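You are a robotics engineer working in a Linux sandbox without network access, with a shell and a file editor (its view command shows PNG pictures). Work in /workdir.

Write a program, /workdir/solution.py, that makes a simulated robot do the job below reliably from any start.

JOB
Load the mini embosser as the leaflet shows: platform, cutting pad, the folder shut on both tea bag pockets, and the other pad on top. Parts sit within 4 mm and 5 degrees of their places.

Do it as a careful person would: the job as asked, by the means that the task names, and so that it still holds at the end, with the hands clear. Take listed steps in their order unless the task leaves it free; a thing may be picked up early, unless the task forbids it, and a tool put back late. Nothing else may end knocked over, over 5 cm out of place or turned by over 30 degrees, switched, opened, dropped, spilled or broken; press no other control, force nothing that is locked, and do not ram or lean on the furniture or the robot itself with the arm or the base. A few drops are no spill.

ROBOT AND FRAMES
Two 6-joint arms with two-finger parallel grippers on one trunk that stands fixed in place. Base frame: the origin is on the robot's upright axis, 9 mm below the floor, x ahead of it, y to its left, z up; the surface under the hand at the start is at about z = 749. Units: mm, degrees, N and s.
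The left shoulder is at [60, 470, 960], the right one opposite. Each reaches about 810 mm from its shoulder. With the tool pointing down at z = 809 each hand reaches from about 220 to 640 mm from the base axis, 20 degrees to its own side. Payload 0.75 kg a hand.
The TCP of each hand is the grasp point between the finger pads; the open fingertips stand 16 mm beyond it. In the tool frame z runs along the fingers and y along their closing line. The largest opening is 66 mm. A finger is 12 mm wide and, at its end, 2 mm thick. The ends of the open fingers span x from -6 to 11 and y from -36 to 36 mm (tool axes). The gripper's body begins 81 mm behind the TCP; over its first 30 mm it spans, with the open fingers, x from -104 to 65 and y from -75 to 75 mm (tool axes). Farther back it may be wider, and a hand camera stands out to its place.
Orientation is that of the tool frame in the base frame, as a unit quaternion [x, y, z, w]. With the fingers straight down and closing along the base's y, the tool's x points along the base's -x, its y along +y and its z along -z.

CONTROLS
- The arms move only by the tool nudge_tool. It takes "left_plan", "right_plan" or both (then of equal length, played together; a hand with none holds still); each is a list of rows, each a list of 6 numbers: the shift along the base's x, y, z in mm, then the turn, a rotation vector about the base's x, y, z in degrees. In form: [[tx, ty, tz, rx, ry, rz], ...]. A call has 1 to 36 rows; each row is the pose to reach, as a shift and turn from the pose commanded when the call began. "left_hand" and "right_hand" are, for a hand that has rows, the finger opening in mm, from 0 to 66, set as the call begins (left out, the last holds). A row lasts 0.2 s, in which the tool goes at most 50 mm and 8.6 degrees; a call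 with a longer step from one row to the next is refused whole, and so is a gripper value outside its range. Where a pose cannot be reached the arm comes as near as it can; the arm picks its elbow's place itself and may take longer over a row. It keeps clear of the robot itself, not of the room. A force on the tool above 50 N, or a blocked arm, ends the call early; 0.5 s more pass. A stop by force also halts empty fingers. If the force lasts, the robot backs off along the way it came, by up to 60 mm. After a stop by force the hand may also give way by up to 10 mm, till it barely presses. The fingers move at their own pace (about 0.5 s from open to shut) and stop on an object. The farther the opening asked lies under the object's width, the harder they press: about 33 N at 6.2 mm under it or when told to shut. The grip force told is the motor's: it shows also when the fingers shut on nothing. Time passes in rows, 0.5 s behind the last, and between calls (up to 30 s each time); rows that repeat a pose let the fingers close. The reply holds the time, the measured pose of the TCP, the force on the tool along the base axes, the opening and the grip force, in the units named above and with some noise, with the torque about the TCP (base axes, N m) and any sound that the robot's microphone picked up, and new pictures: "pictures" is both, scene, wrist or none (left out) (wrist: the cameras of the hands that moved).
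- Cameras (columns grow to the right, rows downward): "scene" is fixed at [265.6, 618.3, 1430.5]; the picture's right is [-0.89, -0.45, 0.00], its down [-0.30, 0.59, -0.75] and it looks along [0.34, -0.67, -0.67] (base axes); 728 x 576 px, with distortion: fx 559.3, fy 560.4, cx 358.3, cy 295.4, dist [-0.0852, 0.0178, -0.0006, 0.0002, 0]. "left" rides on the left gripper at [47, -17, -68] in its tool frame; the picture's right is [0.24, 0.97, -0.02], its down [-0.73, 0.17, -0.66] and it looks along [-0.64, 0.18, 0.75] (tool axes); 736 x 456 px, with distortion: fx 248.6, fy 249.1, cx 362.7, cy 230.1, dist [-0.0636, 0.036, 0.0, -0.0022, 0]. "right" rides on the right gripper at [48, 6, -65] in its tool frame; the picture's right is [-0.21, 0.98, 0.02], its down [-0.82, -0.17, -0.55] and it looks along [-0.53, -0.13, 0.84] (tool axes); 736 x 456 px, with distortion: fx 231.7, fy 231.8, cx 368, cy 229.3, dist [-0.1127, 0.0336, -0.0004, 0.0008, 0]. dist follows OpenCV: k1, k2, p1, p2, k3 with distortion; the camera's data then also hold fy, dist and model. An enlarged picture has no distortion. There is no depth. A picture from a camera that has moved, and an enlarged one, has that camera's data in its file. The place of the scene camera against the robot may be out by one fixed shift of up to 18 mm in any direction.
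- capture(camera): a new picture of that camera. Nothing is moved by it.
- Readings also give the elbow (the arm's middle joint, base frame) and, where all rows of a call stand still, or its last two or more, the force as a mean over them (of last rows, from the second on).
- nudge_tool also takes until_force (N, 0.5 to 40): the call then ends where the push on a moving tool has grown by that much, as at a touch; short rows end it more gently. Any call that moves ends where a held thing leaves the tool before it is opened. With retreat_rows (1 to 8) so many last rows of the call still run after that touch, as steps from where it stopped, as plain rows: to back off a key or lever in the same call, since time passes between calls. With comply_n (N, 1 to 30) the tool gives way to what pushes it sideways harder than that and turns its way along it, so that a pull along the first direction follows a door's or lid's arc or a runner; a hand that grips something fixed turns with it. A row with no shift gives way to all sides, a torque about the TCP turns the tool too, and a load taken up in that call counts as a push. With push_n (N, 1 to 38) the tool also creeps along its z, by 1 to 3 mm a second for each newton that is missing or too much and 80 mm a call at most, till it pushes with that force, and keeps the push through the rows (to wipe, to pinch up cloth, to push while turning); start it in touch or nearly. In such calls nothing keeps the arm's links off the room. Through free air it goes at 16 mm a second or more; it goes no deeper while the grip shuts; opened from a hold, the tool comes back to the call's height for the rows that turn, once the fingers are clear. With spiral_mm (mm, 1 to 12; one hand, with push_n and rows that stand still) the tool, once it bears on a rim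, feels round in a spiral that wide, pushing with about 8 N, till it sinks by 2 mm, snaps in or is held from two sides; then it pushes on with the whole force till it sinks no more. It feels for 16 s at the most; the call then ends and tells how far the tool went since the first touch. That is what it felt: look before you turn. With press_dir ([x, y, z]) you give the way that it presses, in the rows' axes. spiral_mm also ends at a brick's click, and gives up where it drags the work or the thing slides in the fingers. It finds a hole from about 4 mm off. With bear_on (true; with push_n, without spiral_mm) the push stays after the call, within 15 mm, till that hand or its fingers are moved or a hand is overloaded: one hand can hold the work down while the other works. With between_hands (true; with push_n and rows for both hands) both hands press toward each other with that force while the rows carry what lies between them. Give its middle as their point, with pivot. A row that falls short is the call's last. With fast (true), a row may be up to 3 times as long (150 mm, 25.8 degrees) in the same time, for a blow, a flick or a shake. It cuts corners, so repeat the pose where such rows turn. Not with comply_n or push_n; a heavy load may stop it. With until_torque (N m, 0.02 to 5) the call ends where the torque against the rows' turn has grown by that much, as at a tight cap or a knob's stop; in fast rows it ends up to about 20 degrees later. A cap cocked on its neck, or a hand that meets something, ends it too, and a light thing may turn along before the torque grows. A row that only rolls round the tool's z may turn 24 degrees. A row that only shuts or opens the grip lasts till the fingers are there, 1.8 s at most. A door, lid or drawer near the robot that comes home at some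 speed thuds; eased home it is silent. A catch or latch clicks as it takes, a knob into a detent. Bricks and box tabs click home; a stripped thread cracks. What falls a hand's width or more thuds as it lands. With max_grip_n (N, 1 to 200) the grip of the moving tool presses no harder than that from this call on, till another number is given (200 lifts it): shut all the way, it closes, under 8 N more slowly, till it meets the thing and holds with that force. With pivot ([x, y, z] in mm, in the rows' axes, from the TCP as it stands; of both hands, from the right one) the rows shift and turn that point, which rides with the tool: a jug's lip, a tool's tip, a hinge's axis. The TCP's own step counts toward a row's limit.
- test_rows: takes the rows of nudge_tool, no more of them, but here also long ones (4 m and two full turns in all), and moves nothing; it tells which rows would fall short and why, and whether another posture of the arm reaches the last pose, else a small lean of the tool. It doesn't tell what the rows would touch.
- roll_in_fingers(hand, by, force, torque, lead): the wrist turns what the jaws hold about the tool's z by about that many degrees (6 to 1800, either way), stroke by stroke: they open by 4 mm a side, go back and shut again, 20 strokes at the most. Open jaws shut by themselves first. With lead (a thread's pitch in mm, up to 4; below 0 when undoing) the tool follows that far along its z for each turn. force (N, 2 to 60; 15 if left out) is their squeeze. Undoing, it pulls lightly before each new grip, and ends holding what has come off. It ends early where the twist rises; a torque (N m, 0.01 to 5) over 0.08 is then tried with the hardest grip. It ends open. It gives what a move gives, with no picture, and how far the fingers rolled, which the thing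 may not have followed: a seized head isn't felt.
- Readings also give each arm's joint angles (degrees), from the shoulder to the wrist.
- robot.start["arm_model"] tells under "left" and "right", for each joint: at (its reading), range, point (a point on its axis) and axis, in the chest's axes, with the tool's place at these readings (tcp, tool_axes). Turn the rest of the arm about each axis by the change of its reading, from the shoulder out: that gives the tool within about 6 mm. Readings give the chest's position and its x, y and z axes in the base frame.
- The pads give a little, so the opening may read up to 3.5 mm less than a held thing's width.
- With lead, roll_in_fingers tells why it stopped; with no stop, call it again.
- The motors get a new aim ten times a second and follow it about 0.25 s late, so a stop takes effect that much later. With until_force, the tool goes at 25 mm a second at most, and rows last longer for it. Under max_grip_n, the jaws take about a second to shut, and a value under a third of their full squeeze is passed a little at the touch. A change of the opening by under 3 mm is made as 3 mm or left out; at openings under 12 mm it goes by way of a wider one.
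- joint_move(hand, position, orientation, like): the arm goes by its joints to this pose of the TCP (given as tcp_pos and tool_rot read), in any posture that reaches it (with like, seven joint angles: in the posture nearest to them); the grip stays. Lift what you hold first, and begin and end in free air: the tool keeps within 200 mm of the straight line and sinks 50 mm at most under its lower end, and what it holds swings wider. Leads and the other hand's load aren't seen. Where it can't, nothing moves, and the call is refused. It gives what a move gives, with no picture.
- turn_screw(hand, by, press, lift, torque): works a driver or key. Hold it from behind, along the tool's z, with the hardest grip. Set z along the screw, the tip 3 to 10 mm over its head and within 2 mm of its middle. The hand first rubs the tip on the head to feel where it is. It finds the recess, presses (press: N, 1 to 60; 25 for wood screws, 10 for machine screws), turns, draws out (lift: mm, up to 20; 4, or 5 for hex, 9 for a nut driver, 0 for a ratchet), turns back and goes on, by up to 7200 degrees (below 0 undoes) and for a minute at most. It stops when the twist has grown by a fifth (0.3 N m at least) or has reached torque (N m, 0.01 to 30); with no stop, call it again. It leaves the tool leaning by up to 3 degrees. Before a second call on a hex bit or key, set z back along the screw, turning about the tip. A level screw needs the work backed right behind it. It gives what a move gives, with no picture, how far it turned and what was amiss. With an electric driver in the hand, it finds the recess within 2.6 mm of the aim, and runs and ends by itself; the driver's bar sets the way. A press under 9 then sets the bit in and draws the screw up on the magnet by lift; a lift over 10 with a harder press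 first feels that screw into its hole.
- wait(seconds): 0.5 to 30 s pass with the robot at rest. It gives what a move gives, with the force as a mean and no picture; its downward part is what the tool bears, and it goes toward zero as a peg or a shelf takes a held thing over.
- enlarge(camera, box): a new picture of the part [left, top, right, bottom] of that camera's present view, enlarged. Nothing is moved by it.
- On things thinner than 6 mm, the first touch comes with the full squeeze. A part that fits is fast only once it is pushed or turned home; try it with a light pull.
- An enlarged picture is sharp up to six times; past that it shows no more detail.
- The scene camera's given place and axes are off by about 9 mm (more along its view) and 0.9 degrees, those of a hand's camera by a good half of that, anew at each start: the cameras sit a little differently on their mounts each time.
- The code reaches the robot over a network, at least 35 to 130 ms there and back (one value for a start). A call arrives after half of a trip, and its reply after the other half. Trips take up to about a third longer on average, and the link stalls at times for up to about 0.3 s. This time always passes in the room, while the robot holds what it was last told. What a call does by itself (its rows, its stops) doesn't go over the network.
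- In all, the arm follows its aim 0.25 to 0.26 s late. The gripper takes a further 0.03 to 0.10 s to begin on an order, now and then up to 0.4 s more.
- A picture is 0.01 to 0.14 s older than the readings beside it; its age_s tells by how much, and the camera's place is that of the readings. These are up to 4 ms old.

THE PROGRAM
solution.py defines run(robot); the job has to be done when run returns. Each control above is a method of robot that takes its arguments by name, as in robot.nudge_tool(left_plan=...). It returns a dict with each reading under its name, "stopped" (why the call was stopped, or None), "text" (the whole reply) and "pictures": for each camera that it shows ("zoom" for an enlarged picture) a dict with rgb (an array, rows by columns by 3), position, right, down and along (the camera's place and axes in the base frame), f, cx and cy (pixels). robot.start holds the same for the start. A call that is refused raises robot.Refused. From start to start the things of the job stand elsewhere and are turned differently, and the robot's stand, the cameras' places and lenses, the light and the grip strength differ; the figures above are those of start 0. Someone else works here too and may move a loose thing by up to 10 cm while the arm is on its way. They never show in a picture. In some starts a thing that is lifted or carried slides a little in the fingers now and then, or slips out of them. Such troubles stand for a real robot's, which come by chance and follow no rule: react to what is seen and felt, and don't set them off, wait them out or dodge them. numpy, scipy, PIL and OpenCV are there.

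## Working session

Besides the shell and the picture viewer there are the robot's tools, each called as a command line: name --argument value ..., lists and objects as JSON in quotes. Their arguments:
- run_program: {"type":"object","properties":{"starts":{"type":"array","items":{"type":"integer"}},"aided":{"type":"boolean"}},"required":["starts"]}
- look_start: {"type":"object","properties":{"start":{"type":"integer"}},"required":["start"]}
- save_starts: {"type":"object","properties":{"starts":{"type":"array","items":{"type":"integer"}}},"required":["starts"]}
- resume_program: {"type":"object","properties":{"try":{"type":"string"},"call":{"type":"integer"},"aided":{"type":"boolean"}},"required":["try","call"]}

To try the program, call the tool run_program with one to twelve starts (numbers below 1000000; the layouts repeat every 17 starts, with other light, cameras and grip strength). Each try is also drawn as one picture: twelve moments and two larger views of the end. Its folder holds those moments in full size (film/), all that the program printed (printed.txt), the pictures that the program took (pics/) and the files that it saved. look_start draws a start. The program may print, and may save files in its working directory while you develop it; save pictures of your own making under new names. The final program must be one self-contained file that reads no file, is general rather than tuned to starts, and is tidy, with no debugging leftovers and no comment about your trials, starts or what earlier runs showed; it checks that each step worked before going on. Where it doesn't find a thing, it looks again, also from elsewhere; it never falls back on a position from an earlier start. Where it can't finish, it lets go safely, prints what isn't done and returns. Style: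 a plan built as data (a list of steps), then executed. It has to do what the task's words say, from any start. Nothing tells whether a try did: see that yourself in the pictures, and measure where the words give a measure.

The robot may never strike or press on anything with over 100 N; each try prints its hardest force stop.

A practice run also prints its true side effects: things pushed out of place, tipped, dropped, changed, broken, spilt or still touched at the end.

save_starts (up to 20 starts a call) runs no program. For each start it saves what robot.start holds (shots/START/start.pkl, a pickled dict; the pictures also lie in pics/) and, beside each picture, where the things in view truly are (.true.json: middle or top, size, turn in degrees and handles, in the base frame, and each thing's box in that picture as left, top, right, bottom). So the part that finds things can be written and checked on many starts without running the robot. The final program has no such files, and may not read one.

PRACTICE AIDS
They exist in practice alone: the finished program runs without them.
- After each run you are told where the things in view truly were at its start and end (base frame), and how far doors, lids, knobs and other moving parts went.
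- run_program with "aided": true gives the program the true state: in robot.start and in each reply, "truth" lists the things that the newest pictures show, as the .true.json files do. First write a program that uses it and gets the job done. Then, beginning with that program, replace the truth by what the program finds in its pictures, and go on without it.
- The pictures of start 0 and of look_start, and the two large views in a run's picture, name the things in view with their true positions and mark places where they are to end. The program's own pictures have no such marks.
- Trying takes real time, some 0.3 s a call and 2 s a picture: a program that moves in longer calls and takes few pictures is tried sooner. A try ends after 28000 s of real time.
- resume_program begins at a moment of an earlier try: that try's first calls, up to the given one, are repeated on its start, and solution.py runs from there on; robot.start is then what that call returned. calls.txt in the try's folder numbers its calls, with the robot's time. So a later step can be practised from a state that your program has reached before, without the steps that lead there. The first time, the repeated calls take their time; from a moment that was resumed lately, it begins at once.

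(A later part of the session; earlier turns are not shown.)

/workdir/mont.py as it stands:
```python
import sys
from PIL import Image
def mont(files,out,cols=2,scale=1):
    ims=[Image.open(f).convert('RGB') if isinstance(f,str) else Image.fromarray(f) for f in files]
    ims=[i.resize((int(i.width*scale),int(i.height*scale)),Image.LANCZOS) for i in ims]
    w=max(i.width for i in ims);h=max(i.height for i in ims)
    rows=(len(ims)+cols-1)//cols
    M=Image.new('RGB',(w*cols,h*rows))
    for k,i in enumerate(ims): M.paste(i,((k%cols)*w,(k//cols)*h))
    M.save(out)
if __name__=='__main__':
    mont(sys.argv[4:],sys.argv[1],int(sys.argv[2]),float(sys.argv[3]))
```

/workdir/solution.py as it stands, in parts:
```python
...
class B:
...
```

View /workdir/my/a.png

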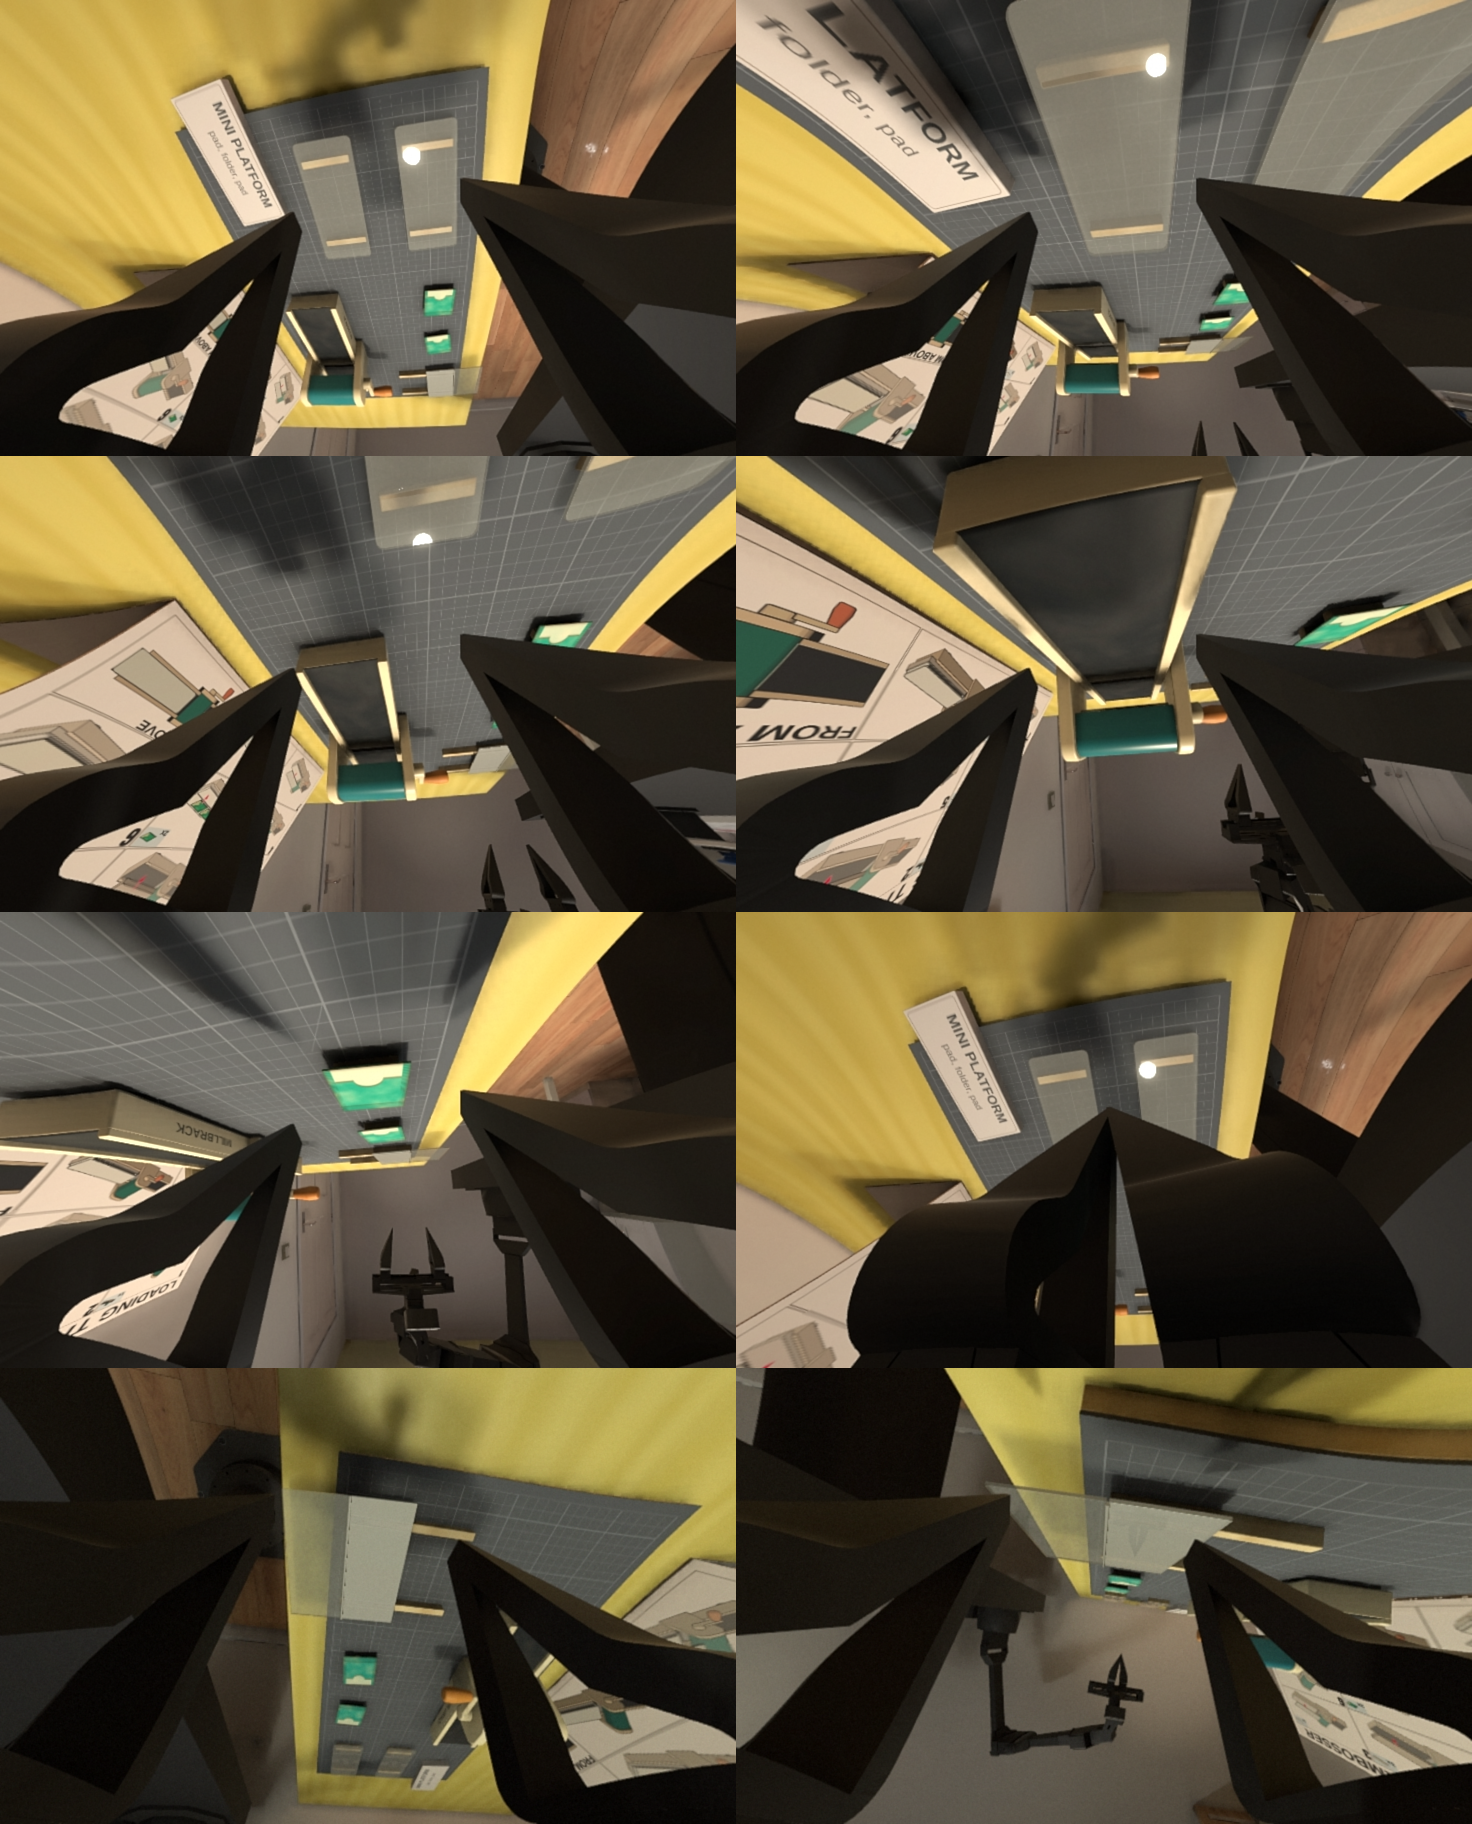

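View /workdir/my/b.png

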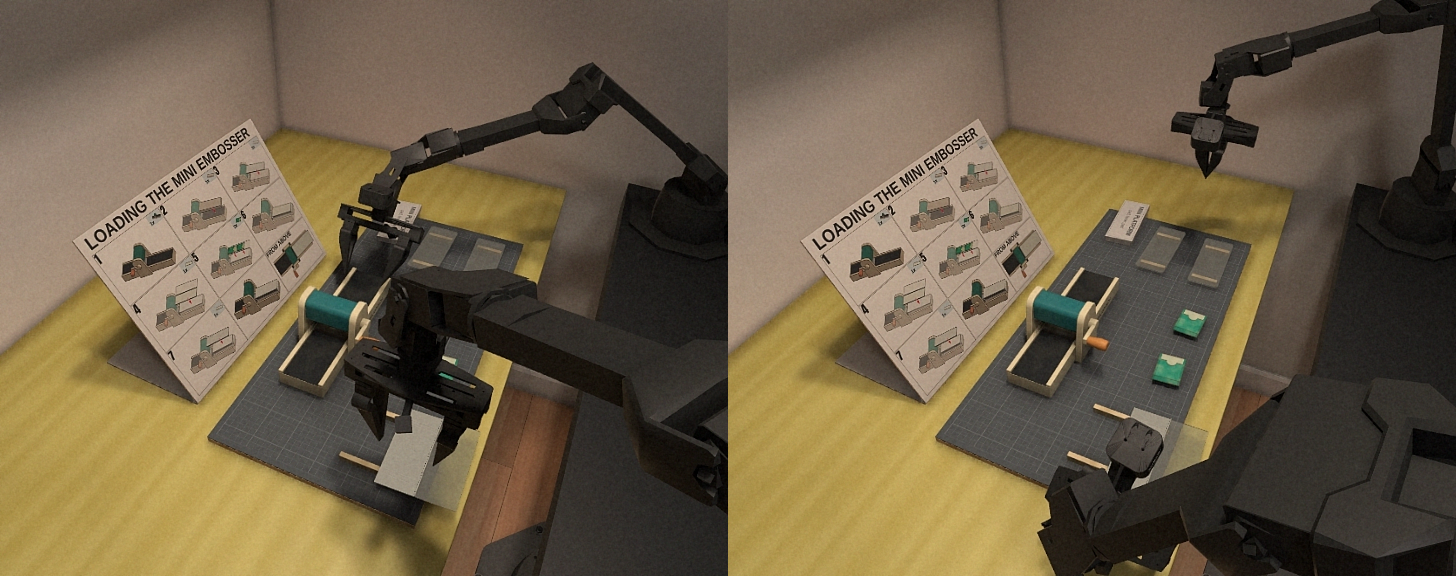

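```bash
cd /workdir
mkdir -p src; cat > src/a_head.py <<'E'
"""Loads the mini embosser: platform, pad, open folder, two pockets, flap shut, top pad.

Lengths are in mm and angles in degrees. Poses are 4 x 4 matrices. The board frame has its
origin in the middle of the project board's top, u (x) along the embosser toward its infeed
end, v (y) away from the robot and z up. The hand cameras find their own pose in that frame
from the board's printed grid, which makes up for the arms' loose readings.
"""
import cv2
import numpy as np
from scipy import ndimage
from scipy.optimize import least_squares
from scipy.spatial.transform import Rotation

E
cat > src/b_geom.py <<'E'

# ---------------------------------------------------------------- geometry

def rot(vector):
    """Rotation matrix of a rotation vector in degrees."""
    return cv2.Rodrigues(np.radians(np.asarray(vector, float)))[0]


def rotvec(matrix):
    return np.degrees(Rotation.from_matrix(matrix[:3, :3]).as_rotvec())


def pose(place=(0, 0, 0), axes=None):
    out = np.eye(4)
    out[:3, 3] = place
    if axes is not None:
        out[:3, :3] = axes
    return out


def flat(u, v, z, yaw=0.0):
    return pose((u, v, z), rot((0, 0, yaw)))


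def inv(frame):
    return pose(-frame[:3, :3].T @ frame[:3, 3], frame[:3, :3].T)


def carry(frame, points):
    return np.asarray(points, float) @ frame[:3, :3].T + frame[:3, 3]


def moved(frame, step):
    """The frame shifted by step[:3] and turned about its own origin by step[3:]."""
    return pose(frame[:3, 3] + step[:3], rot(step[3:]) @ frame[:3, :3])


def between(start, end):
    """The step that takes one frame to another."""
    return np.r_[end[:3, 3] - start[:3, 3], rotvec(end[:3, :3] @ start[:3, :3].T)]


def shifted(frame, u=0.0, v=0.0, z=0.0):
    return pose((u, v, z)) @ frame


def yaw_of(frame):
    return float(np.degrees(np.arctan2(frame[1, 0], frame[0, 0])))


def tilt_of(frame):
    return float(np.degrees(np.arccos(np.clip(frame[2, 2], -1, 1))))


def wrap(value, period=360.0):
    return (value + period / 2) % period - period / 2


def norm(vector):
    return np.linalg.norm(vector, axis=-1)


def unit(vector):
    vector = np.asarray(vector, float)
    return vector / np.maximum(norm(vector), 1e-9)[..., None]

E
cat > src/c_view.py <<'E'

# ---------------------------------------------------------------- pictures

class View:
    """One picture with its lens; `frame` is the camera's pose in the frame of the work."""

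    def __init__(self, picture):
        self.rgb = np.asarray(picture["rgb"])[..., :3].astype(np.float32)
        self.rows, self.cols = self.rgb.shape[:2]
        self.focal = np.array([picture["f"], picture.get("fy") or picture["f"]], float)
        self.centre = np.array([picture["cx"], picture["cy"]], float)
        dist = picture.get("dist")
        self.dist = np.zeros(5) if dist is None else np.array(dist, float)
        axes = np.array([picture["right"], picture["down"], picture["along"]], float).T
        self.told = pose(picture["position"], Rotation.from_matrix(axes).as_matrix())
        self.frame = self.told
        self.clear = np.ones((self.rows, self.cols), bool)
        self.log = np.log(self.rgb + 12)
        corners = np.array([[0, 0], [self.cols, 0], [0, self.rows], [self.cols, self.rows]])
        self.widest = (self.rays(corners)[:, :2] ** 2).sum(1).max() * 1.2

    def distort(self, x, y):
        k1, k2, p1, p2, k3 = self.dist
        r2 = x * x + y * y
        gain = 1 + r2 * (k1 + r2 * (k2 + r2 * k3))
        return (x * gain + 2 * p1 * x * y + p2 * (r2 + 2 * x * x),
                y * gain + p1 * (r2 + 2 * y * y) + 2 * p2 * x * y)

    def rays(self, pixels):
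        """Directions of pixels in the camera's frame, with z = 1."""
        k1, k2, _, _, k3 = self.dist
        goal = (np.asarray(pixels, float) - self.centre) / self.focal
        radii = np.linspace(0, 3, 600)
        seen = np.maximum.accumulate(radii * (1 + k1 * radii ** 2 + k2 * radii ** 4 + k3 * radii ** 6))
        aim = goal
        for _ in range(3):
            plain = unit(aim) * np.interp(norm(aim), seen, radii)[:, None]
            aim = aim + goal - np.stack(self.distort(*plain.T), 1)
        return np.c_[plain, np.ones(len(plain))]

    def pixels(self, points, frame=None):
        """Where points of the work's frame show; far outside the picture if they do not."""
        local = carry(inv(self.frame if frame is None else frame), points)
        depth = np.maximum(local[..., 2], 1e-3)
        x, y = local[..., 0] / depth, local[..., 1] / depth
        out = np.stack(self.distort(x, y), -1) * self.focal + self.centre
        out[x * x + y * y > self.widest] = -1e4
        return out

    def shows(self, pixels, margin=2):
        col, row = pixels[..., 0], pixels[..., 1]
        inside = (col > margin) & (col < self.cols - 1 - margin) & (row > margin) & (row < self.rows - 1 - margin)
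        return inside & self.clear[np.where(inside, row + .5, 0).astype(int), np.where(inside, col + .5, 0).astype(int)]

    def sample(self, image, pixels):
        return cv2.remap(image, pixels.astype(np.float32), None, cv2.INTER_LINEAR, borderMode=cv2.BORDER_REPLICATE)

    def on_plane(self, pixels, z=0.0):
        rays = self.rays(pixels) @ self.frame[:3, :3].T
        return self.frame[:3, 3] + rays * ((z - self.frame[2, 3]) / np.minimum(rays[:, 2], -1e-3))[:, None]

    def from_above(self, plane, half_u, half_v, cell):
        """The picture laid out on a plane round its origin (rows along y), and where it is valid."""
        u, v = np.meshgrid(np.arange(-half_u, half_u + .01, cell), np.arange(-half_v, half_v + .01, cell))
        pixels = self.pixels(carry(plane, np.dstack([u, v, np.zeros_like(u)])))
        return self.sample(self.rgb, pixels), self.shows(pixels)

E
cat > src/d_grid.py <<'E'

# ---------------------------------------------------------------- the board's grid

def thin_lines(view):
    """Points on thin bright lines over a dull ground: rays, normals of their planes of sight, strength."""
    smooth = cv2.GaussianBlur(np.log(view.rgb.mean(2) + 12), (0, 0), 1.1)
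    gy, gx = np.gradient(smooth)
    xx = cv2.Sobel(smooth, cv2.CV_32F, 2, 0, ksize=3, scale=.25)
    yy = cv2.Sobel(smooth, cv2.CV_32F, 0, 2, ksize=3, scale=.25)
    xy = np.gradient(gx, axis=0)
    spread = np.hypot((xx - yy) / 2, xy)
    bend = spread - (xx + yy) / 2
    weight = np.clip(bend, 0, .05)
    a, b, total = (cv2.GaussianBlur(part * weight, (0, 0), 1.8) for part in ((yy - xx) / 2, -xy, spread))
    angle = np.arctan2(b, a) / 2
    nx, ny = np.cos(angle), np.sin(angle)
    offset = (gx * nx + gy * ny) / np.maximum(bend, 1e-6)
    colour = cv2.blur(view.log, (7, 7))
    box = np.ones((7, 7), np.uint8)
    ground = cv2.morphologyEx(smooth, cv2.MORPH_OPEN, np.ones((9, 9), np.uint8))
    even = cv2.morphologyEx(ground, cv2.MORPH_GRADIENT, box) < .25
    keep = ((np.abs(offset) < .55) & (bend > .004) & (np.hypot(a, b) > .7 * total) & even & view.clear
            & (colour.max(2) - colour.min(2) < .5))
    keep[:3] = keep[-3:] = keep[:, :3] = keep[:, -3:] = False
    _, labels, stats, _ = cv2.connectedComponentsWithStats(keep.astype(np.uint8))
    keep &= stats[labels, cv2.CC_STAT_AREA] >= 4
    row, col = np.nonzero(keep)
    stride = len(row) // 9000 + 1
    row, col = row[::stride], col[::stride]
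    across = np.c_[nx[row, col], ny[row, col]]
    pixels = np.c_[col, row] + across * offset[row, col, None]
    rays = unit(view.rays(pixels))
    along = unit(unit(view.rays(pixels + across[:, ::-1] * (-1, 1))) - rays)
    return rays, unit(np.cross(rays, along)), (smooth - ground)[row, col]


def line_skew(rays, normals):
    """For lines given in board axes: which coordinate each keeps, and its angle to that family."""
    skew = normals[:, :2] / np.sqrt(np.maximum(1 - rays[:, :2] ** 2, 1e-3))
    runs = np.abs(skew).argmin(1)
    return 1 - runs, skew[np.arange(len(runs)), runs]


def grid_rotation(rays, normals, axes, doubt):
    """Turns the camera till the lines run along the board's axes."""
    first = axes
    for width in np.radians(np.geomspace(max(2 * doubt, 4), 3, 12)):
        seen, planes = rays @ axes.T, normals @ axes.T
        keeps, skew = line_skew(seen, planes)
        runs = np.eye(3)[1 - keeps]
        slope = np.cross(planes, runs) / np.sqrt(np.maximum(1 - (seen * runs).sum(1) ** 2, 1e-3))[:, None]
        weight = np.exp(-.5 * (skew / width) ** 2) * (seen[:, 2] < -.2)
        hold = 100 / doubt ** 2
        step = np.linalg.solve(slope.T @ (slope * weight[:, None]) + hold * np.eye(3),
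                               -slope.T @ (weight * np.degrees(skew)) - hold * rotvec(axes @ first.T))
        axes = rot(step) @ axes
    return axes


def grid_hits(lines, frame, focal, bounded):
    """The line points that may be the grid's: places, the coordinate each keeps, mm a pixel, strength."""
    rays, normals, strength = lines
    seen = rays @ frame[:3, :3].T
    keeps, skew = line_skew(seen, normals @ frame[:3, :3].T)
    reach = -frame[2, 3] / np.minimum(seen[:, 2], -1e-3)
    places = frame[:3, 3] + seen * reach[:, None]
    sideways = seen[np.arange(len(keeps)), keeps]
    blur = reach / focal * np.hypot(sideways, seen[:, 2]) / np.maximum(-seen[:, 2], 1e-3) * rays[:, 2]
    use = (seen[:, 2] < -.2) & (np.abs(skew) < .17) & (blur < 2.2)
    if bounded is not None:
        use &= (np.abs(places[:, :2]) < np.array(BOARD_HALF) - 10 + bounded).all(1)
    return places[use], keeps[use], blur[use], strength[use]


def grid_polish(lines, frame, focal, bounded, prior, doubt):
    """Pulls the camera onto the nearest grid lines; gives its pose, information matrix and support."""
    hold = np.diag(1 / np.repeat(doubt, 3) ** 2)
    information, support = np.zeros((6, 6)), np.zeros(2)
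    for width in (2.0, 1.6, 1.2, .9, .7, .5, .3, .2, .2):
        places, keeps, blur, _ = grid_hits(lines, frame, focal, bounded)
        if len(places) < 20:
            break
        index = np.arange(len(keeps))
        miss = wrap(places[index, keeps] - np.array(GRID_ZERO)[keeps], GRID_CELL)
        arm = places - frame[:3, 3]
        pull = np.eye(3)[keeps]
        pull[:, 2] = -arm[index, keeps] / arm[:, 2]
        slope = np.c_[pull, np.radians(np.cross(arm, pull))]
        near = np.exp(-.5 * miss ** 2 / (width ** 2 + (.5 * blur) ** 2))
        weight = near / (.1 + blur) ** 2 / 8
        information = slope.T @ (slope * weight[:, None])
        frame = moved(frame, np.linalg.solve(information + hold, -slope.T @ (weight * miss) - hold @ between(prior, frame)))
        band = .25 + .6 * blur
        support = np.bincount(keeps, (np.abs(miss) < band) - 2 * band / GRID_CELL, 2)
    return frame, information, support


def bold_votes(lines, frame, focal, bounded):
    """For each axis, how bold the lines of each of the five phases are."""
    places, keeps, blur, strength = grid_hits(lines, frame, focal, bounded)
    votes = np.zeros((2, 5))
    for axis in range(2):
        count = (places[:, axis] - GRID_ZERO[axis]) / GRID_CELL
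        use = (keeps == axis) & (np.abs(wrap(count, 1)) < .1)
        phase = np.round(count[use]).astype(int) % 5
        if use.sum() > 10:
            bold = np.log(strength[use] * np.maximum(blur[use], .3) + 1e-3)
            votes[axis] = np.bincount(phase, bold - np.median(bold), 5) / (np.bincount(phase, minlength=5) + 15)
    return votes


def find_grid(view, prior, doubt, bounded=True):
    """The camera's pose over the grid near a prior that is off by about doubt = (mm, degrees).

    Gives (pose, information matrix, support), or None where no grid shows.
    """
    lines = thin_lines(view)
    focal = view.focal[0]
    slack = 2 * doubt[0] + 6 * doubt[1] if bounded else None
    rays = lines[0] @ prior[:3, :3].T
    ahead = rays[:, 2] < -.15
    if bounded:
        places = prior[:2, 3] - rays[:, :2] * prior[2, 3] / np.minimum(rays[:, 2:], -1e-3)
        ahead &= (np.abs(places) < np.array(BOARD_HALF) + slack).all(1)
    lines = [part[ahead] for part in lines]
    if ahead.sum() < 60:
        return None
    best = None
    for axes in (grid_rotation(lines[0], lines[1], prior[:3, :3], doubt[1]), prior[:3, :3]):
        places, keeps, _, _ = grid_hits(lines, pose(prior[:3, 3], axes), focal, slack)
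        heights = prior[2, 3] + np.linspace(-1, 1, 81) * min(3 * doubt[0], .3 * prior[2, 3])
        waves = np.array([np.exp(2j * np.pi / GRID_CELL / prior[2, 3] * np.outer(
            heights, places[keeps == axis, axis][::2] - prior[axis, 3])).sum(1) for axis in range(2)])
        power = np.abs(waves).sum(0)
        peaks = np.flatnonzero(power >= ndimage.maximum_filter1d(power, 5))
        for peak in peaks[np.argsort(-power[peaks])][:2]:
            foot = np.array(GRID_ZERO) - np.angle(waves[:, peak]) / (2 * np.pi) * GRID_CELL
            foot = prior[:2, 3] + wrap(foot - prior[:2, 3], GRID_CELL)
            found = grid_polish(lines, pose((*foot, heights[peak]), axes), focal, slack, prior, 2 * np.array(doubt))
            if best is None or found[2].sum() > best[2].sum():
                best = found
    frame = best[0]
    votes = bold_votes(lines, frame, focal, slack)
    steps = np.arange(-4, 5)
    for axis in range(2):
        off = frame[axis, 3] - steps * GRID_CELL - prior[axis, 3]
        frame[axis, 3] -= GRID_CELL * steps[np.argmax(25 * votes[axis, steps % 5] - .5 * (off / doubt[0]) ** 2)]
    found = grid_polish(lines, frame, focal, 0 if bounded else None, prior, 2 * np.array(doubt))
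    return found if found[2].min() > 25 else None

E
cat > src/a2_const.py <<'E'
BOARD_HALF = (330.0, 160.0)
GRID_CELL = 10.0
GRID_ZERO = (0.0, 0.0)
E
cat > dev.py <<'E'
import glob,pickle,json,time,sys
from mont import mont
for _f in ['src/a_head.py']+[f for f in sorted(glob.glob('src/*.py')) if f!='src/a_head.py']:
    exec(compile(open(_f).read(),_f,'exec'))
np.set_printoptions(precision=2,suppress=True,linewidth=200)
def board_of(truth):
    b=[t for t in truth if 'board' in t['name']][0]
    return flat(*b['centre'],b['yaw'])
def u8(a,g=1): return np.clip(a*g,0,255).astype(np.uint8)
E
cat > t.py <<'E'
from dev import *
L=pickle.load(open('runs/005_start0/log.pkl','rb'));B=board_of(L[0]['truth'])
ims=[]
for i,r in enumerate(L):
    for c,p in r.get('pictures',{}).items():
        if c=='scene':continue
        v=View(p);pr=inv(B)@v.told;t=time.time();f=find_grid(v,pr,(10,4))
        if f is None: print(i,c,None);continue
        print(i,c,between(pr,f[0]),f[2],np.sqrt(np.diag(np.linalg.inv(f[1]))),round(time.time()-t,2))
        if i in(1,2):
            v.frame=f[0];ims.append(u8(v.from_above(np.eye(4),350,180,.5)[0],1.5))
mont(ims,'my/a.png',1)
E
python3 t.py
```

```text
0 right [-14.92  21.45 -11.09  -0.73   1.92   5.37] [262.2  387.87] [0.88 1.55 1.34 0.27 0.17 0.08] 0.13
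0 left [-16.03   7.57  -2.72   1.24   4.74  -2.3 ] [491.63 539.35] [1.19 2.29 1.2  0.38 0.17 0.09] 0.09
1 left [ 2.95  9.2   2.84 -0.48  4.69 -4.38] [422.55 528.64] [1.08 0.78 1.12 0.2  0.22 0.1 ] 0.08
2 right [-4.49  2.57  2.03  1.75 -1.6   4.84] [374.85 764.16] [0.94 1.12 0.7  0.24 0.22 0.06] 0.09
3 right [-4.69  2.87  1.86  1.66 -1.65  4.9 ] [412.95 729.14] [0.97 1.12 0.75 0.24 0.23 0.06] 0.09
5 right [-5.97  2.06  1.11  1.79 -1.46  5.1 ] [1620.65 2009.56] [0.21 0.24 0.12 0.08 0.07 0.03] 0.14
6 right [-4.57  1.52  1.07  2.64 -1.88  4.68] [1527.12 1875.56] [0.16 0.14 0.1  0.05 0.07 0.03] 0.15
7 right [-5.87  0.29  0.63  2.86 -1.71  4.23] [1066.67 1191.44] [0.41 0.31 0.2  0.08 0.14 0.04] 0.1
8 right [-5.37 -1.24  0.21  3.63 -1.72  3.41] [1483.35 1503.5 ] [0.24 0.22 0.2  0.08 0.11 0.04] 0.12
9 right [-0.9  -2.69  4.86  5.69 -1.54  2.4 ] [ 580.78 1000.82] [0.3  0.32 0.25 0.1  0.15 0.09] 0.11
10 right [-5.68 -0.42  0.14  2.97 -1.7   4.52] [ 996.59 1280.9 ] [0.42 0.38 0.2  0.12 0.13 0.04] 0.1
11 right [-5.88 -0.92 -0.41  2.76 -0.96  4.96] [2025.2  2466.99] [0.2  0.15 0.17 0.06 0.07 0.03] 0.14
12 right [-1.28 -2.81 -0.32  3.51 -2.19  4.02] [1875.66 2333.37] [0.12 0.1  0.11 0.04 0.06 0.05] 0.12
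13 right [-3.18 -0.63 -2.61  1.96 -0.88  4.56] [1083.15 1238.12] [0.25 0.51 0.16 0.14 0.05 0.03] 0.1
14 right [-6.09  0.47  0.21  2.05 -1.13  4.92] [1436.32 1711.97] [0.36 0.34 0.17 0.09 0.09 0.03] 0.12
63 right [-4.71  2.79  1.66  1.7  -1.59  4.95] [415.25 734.87] [0.82 1.01 0.61 0.22 0.2  0.06] 0.09
64 right [ -7.05 -17.05   4.54   4.    -2.42   4.87] [325.76 522.81] [1.28 1.26 1.13 0.28 0.32 0.07] 0.08
65 right [-5.12  3.08  1.96  1.63 -1.62  4.94] [404.14 620.33] [1.07 1.13 0.73 0.25 0.26 0.07] 0.08
66 right [-4.92  3.32  1.98  1.59 -1.67  4.94] [351.57 620.75] [1.2  1.14 0.78 0.25 0.29 0.07] 0.08
67 right [-3.36  3.61  1.59  1.56 -1.28  4.95] [382.14 421.15] [1.11 1.07 0.69 0.23 0.27 0.09] 0.08
68 left [ 5.45  6.27  1.25 -0.94  4.   -5.69] [1113.72 1058.28] [0.33 0.27 0.42 0.1  0.1  0.06] 0.11
69 left [13.15  0.52  2.84  0.06 -0.15 -7.19] [601.26 527.89] [0.62 0.42 0.34 0.14 0.18 0.19] 0.09
70 left [ 7.53  2.43 -0.7  -0.56  3.45 -5.92] [1958.1  2180.82] [0.24 0.22 0.2  0.07 0.11 0.05] 0.12
71 left [-5.49  7.64 -0.75 -0.41  5.   -4.29] [ 997.21 1112.9 ] [0.45 0.4  0.32 0.12 0.1  0.06] 0.1
```

View /workdir/my/a.png

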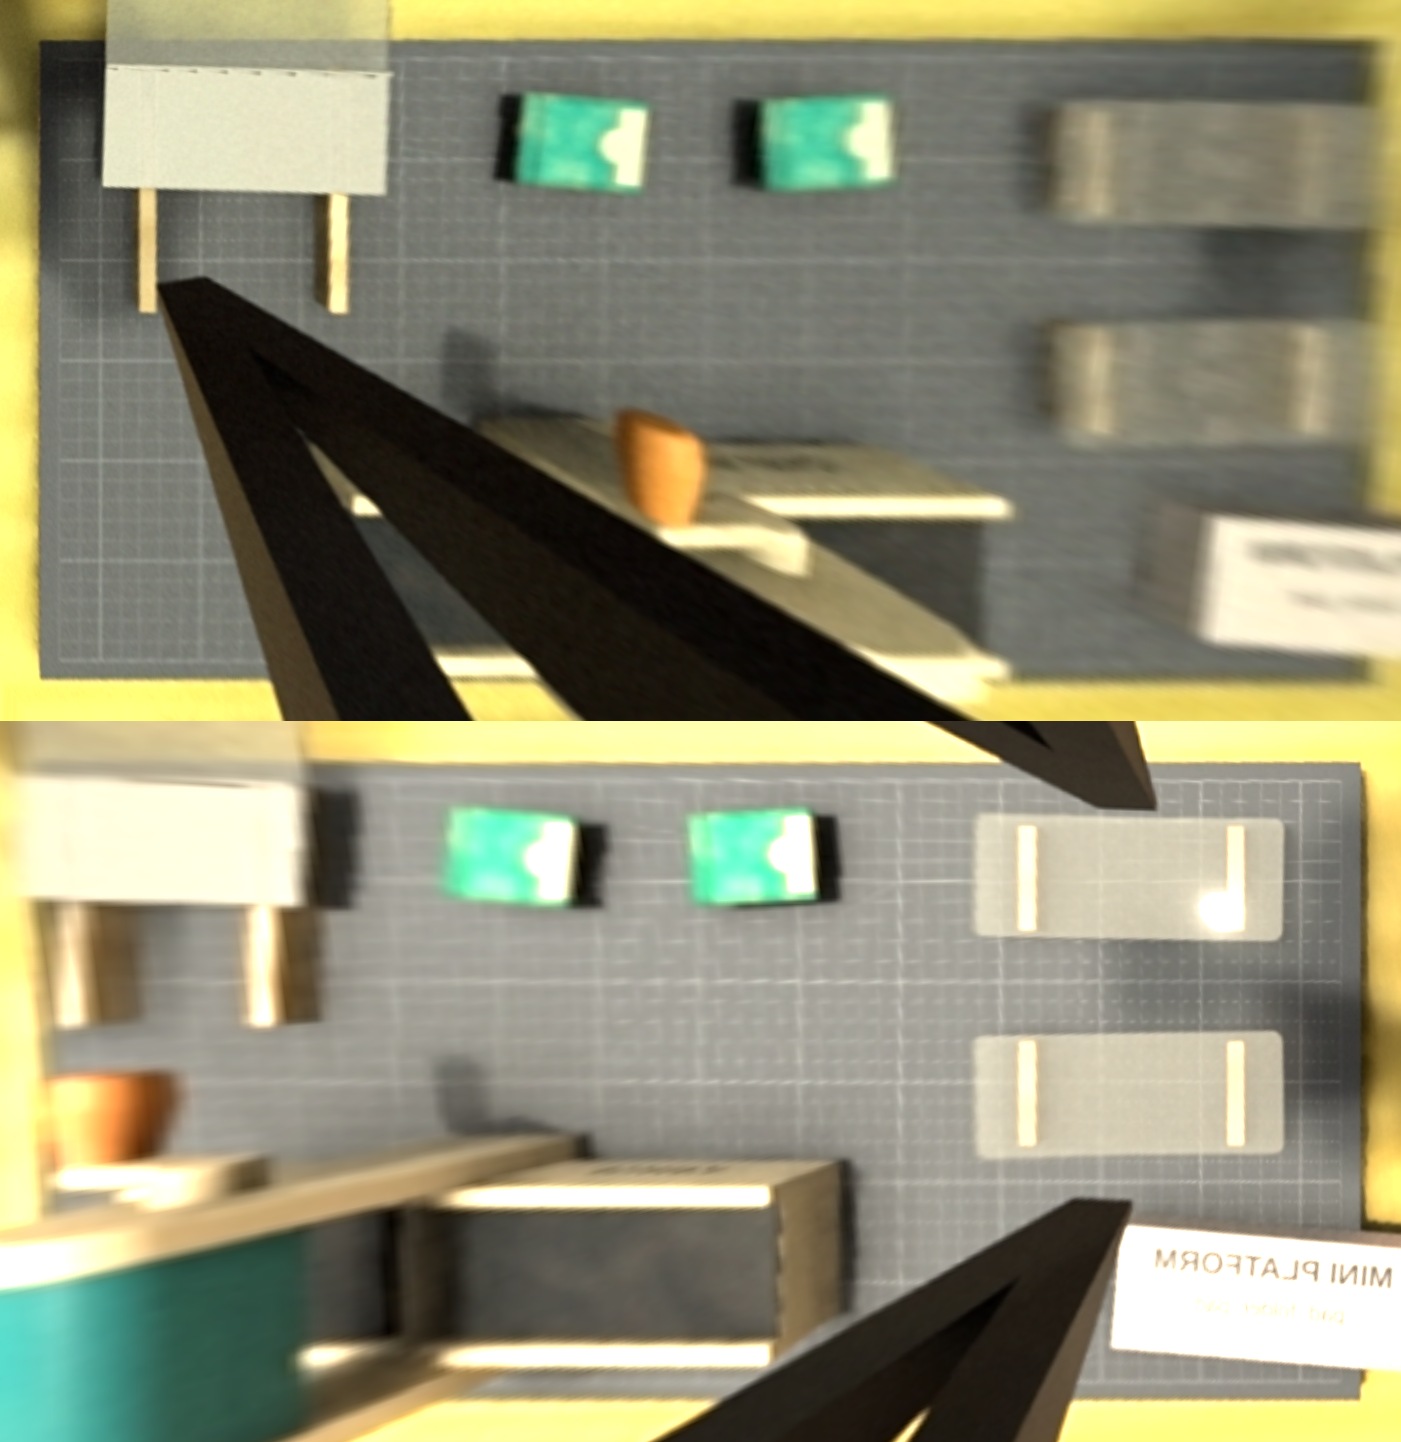

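```bash
cd /workdir; cat > src/e_kin.py <<'E'

# ---------------------------------------------------------------- the arms' geometry

class Chain:
    """Kinematics of one arm's six real joints, in the base frame."""

    def __init__(self, start, side):
        model = start["arm_model"][side]
        self.real = [i for i, (low, high) in enumerate(model["range"]) if high > low]
        chest = np.array(start["chest position"], float)
        self.at = np.array(model["at"], float)[self.real]
        self.limits = np.array(model["range"], float)[self.real]
        self.points = np.array(model["point"], float)[self.real] + chest
        self.axes = unit(np.array(model["axis"], float)[self.real])
        self.tool = pose(model["tcp"] + chest, Rotation.from_matrix(np.array(model["tool_axes"]).T).as_matrix())

    def links(self, joints):
        """The tool's pose, with a point on each joint's axis and the axes."""
        frame, points, axes = np.eye(4), [], []
        for point, axis, angle in zip(self.points, self.axes, joints - self.at):
            points.append(carry(frame, point))
            axes.append(frame[:3, :3] @ axis)
            turn = rot(axis * angle)
            frame = frame @ pose(point - turn @ point, turn)
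        return frame @ self.tool, np.array(points), np.array(axes)

    def forward(self, joints):
        return self.links(joints)[0]

    def jacobian(self, joints):
        """The tool's pose, and its step for one degree of each joint."""
        tool, points, axes = self.links(joints)
        return tool, np.c_[np.radians(np.cross(axes, tool[:3, 3] - points)), axes].T

    def solve(self, goal, joints):
        """Joint angles for a pose, starting from the given ones, and by how much they miss it."""
        scale = np.array([1, 1, 1, 3, 3, 3.0])
        for _ in range(40):
            tool, slope = self.jacobian(joints)
            miss, slope = between(tool, goal) * scale, slope * scale[:, None]
            if norm(miss) < .01:
                break
            step = np.linalg.solve(slope.T @ slope + .002 * np.eye(6), slope.T @ miss)
            joints = joints + step * min(1, 15 / np.abs(step).max())
        return joints, float(norm(miss))

E
cat > build.sh <<'E'
#!/bin/bash
# usage: build.sh [extra files] ; concatenates src + extras into solution.py
cd /workdir; cat src/a_head.py $(LC_ALL=C ls src/*.py | grep -v a_head) "$@" > solution.py; python3 -m py_compile solution.py
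E
chmod +x build.sh
cat > t.py <<'E'
from dev import *
L=pickle.load(open('runs/005_start0/log.pkl','rb'))
c=Chain(L[0],'right')
for r in L[:15]:
    if 'right_tcp_pos' in r:
        T=pose(r['right_tcp_pos'],Rotation.from_quat(r['right_tool_rot']).as_matrix());q=np.array(r['right_joint angles'])[c.real]
        v=View(r['pictures']['right']) if 'right' in r['pictures'] else None
        print(between(c.forward(q),T),c.solve(T,q)[0]-q, v and between(np.eye(4),inv(T)@v.told))
E
python3 t.py
cat > exp1.py <<'E'
import pickle
def tool_axes(yaw,lean=0,roll=0):
    return rot((0,0,yaw))@np.diag([-1.,1,-1])@rot((roll,0,0))@rot((0,lean,0))
def run(robot):
    s=robot.start;log=[s];rng=np.random.default_rng(1)
    b=[t for t in s['truth'] if 'board' in t['name']][0];B=flat(*b['centre'],b['yaw'])
    ch={h:Chain(s,h) for h in('left','right')}
    cmd={h:pose(s[h+'_tcp_pos'],np.diag([-1.,1,-1])) for h in ch}
    qc={h:ch[h].solve(cmd[h],ch[h].at)[0] for h in ch}
    def goq(h,q,pic=None,slow=1,**k):
        T=ch[h].forward(q);d=between(cmd[h],T)
        n=int(min(34,max(1,slow*np.ceil(max(norm(d[:3])/30,norm(d[3:])/6,np.abs(q-qc[h]).max()/6)))))
        rows=[between(cmd[h],ch[h].forward(qc[h]+(q-qc[h])*(i+1)/n)).tolist() for i in range(n)]
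        rows.append(rows[-1])
        if pic:k['pictures']=pic
        r=robot.nudge_tool(**{h+'_plan':rows},**k);cmd[h]=T;qc[h]=q;r['cmd']=(h,T,n);log.append(r)
        if r['stopped']:print(r['stopped'])
    def go(h,T,pic=None,**k):
        q=qc[h];d=between(cmd[h],T)
        for t in np.linspace(.1,1,10):q,m=ch[h].solve(moved(cmd[h],d*t),q)
        if m>.1 or q[1]>66 or q[2]<25 or abs(q[5])>170 or q[4]<12: return False
        goq(h,q,pic,**k);return True
    try:
        go('left',B@pose((-280,-60,150),tool_axes(180,20)),'wrist')
        go('right',B@pose((150,-40,150),tool_axes(0,30)),'wrist')
        for h in('right','left'):
            n=0
            while n<(22 if h=='right' else 10):
                if h=='right':
                    p=rng.uniform((0,-120,60),(260,80,120))
                    if p[0]<150 and p[1]>-30:p[2]+=30
                    T=B@pose(p,tool_axes(rng.uniform(-20,20) if n%4 else rng.uniform(20,170),rng.uniform(10,42) if n%4 else 0))
                else: T=B@pose(rng.uniform((-290,-120,60),(-200,-40,130)),tool_axes(rng.uniform(150,200) if n%3 else rng.uniform(10,150),rng.uniform(0,35) if n%3 else 0))
                if not go(h,T,'wrist'):continue
                n+=1
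                if n%3==0:
                    for i in range(6): goq(h,qc[h]+rng.normal(0,.9,6),'wrist' if i==5 else None,slow=1+i%3)
        for g in (56,42,20,0,66): goq('left',qc['left'],'wrist',slow=3,left_hand=g);goq('right',qc['right'],'wrist',slow=3,right_hand=g)
    finally: pickle.dump(log,open('log.pkl','wb'))
E
./build.sh exp1.py
```

```text
[-0.21 -0.16 -0.14  0.04 -0.03 -0.04] [-0.01 -0.08  0.13  0.02 -0.1   0.03] [ 47.57   5.87 -64.78 -23.   -30.16  98.89]
[-0.01  0.04 -0.14  0.04 -0.03  0.06] [-0.   -0.02  0.06  0.02 -0.08 -0.06] None
[-0.01 -0.01 -0.61  0.02 -0.04  0.01] [-0.    0.01  0.11  0.   -0.17 -0.02] [ 47.7    5.49 -64.92 -23.04 -30.16  98.89]
[-0.04 -0.01 -0.56 -0.02 -0.03  0.06] [ 0.01  0.03  0.07 -0.04 -0.12 -0.03] [ 47.85   5.86 -64.8  -23.1  -30.23  98.95]
[ 0.15  0.18 -0.38 -0.03  0.02 -0.04] [ 0.03  0.07 -0.06 -0.03 -0.02  0.09] [ 47.75   5.89 -65.07 -23.04 -30.2   98.78]
[ 0.36 -0.27  0.15  0.09 -0.1  -0.01] [-0.06 -0.05  0.08  0.07 -0.13 -0.11] [ 47.64   5.78 -64.7  -22.93 -30.14  98.9 ]
[ 0.14  0.14  0.39 -0.03 -0.1  -0.03] [ 0.03 -0.06  0.02 -0.07 -0.08  0.04] [ 48.07   5.73 -64.53 -23.07 -30.23  98.84]
[ 0.1  -0.23 -0.25 -0.08 -0.04 -0.09] [ 0.01 -0.05  0.12 -0.08 -0.13  0.04] [ 48.08   5.6  -64.91 -23.08 -30.23  98.8 ]
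[-0.08  0.51  0.55  0.14 -0.01  0.03] [ 0.01 -0.04 -0.02  0.13 -0.03 -0.08] [ 47.8    5.48 -64.9  -22.96 -30.25  98.85]
[-0.08  0.19 -0.24  0.01 -0.01 -0.04] [ 0.02  0.03  0.01  0.   -0.06  0.05] [ 48.04   5.59 -65.12 -23.03 -30.25  98.89]
[-0.45  0.24  0.09  0.05 -0.02 -0.  ] [ 0.05 -0.04  0.09  0.17 -0.02 -0.14] [ 48.02   5.44 -64.71 -23.02 -30.2   98.85]
[-0.46 -0.03 -0.85 -0.19  0.12 -0.02] [ 0.05  0.15 -0.12 -0.03  0.18  0.07] [ 47.85   5.27 -64.64 -23.16 -30.12  98.89]
[0.22 0.11 0.07 0.05 0.02 0.03] [-0.02  0.03 -0.07  0.05  0.03 -0.07] [ 47.75   5.59 -64.86 -23.   -30.31  98.84]
```

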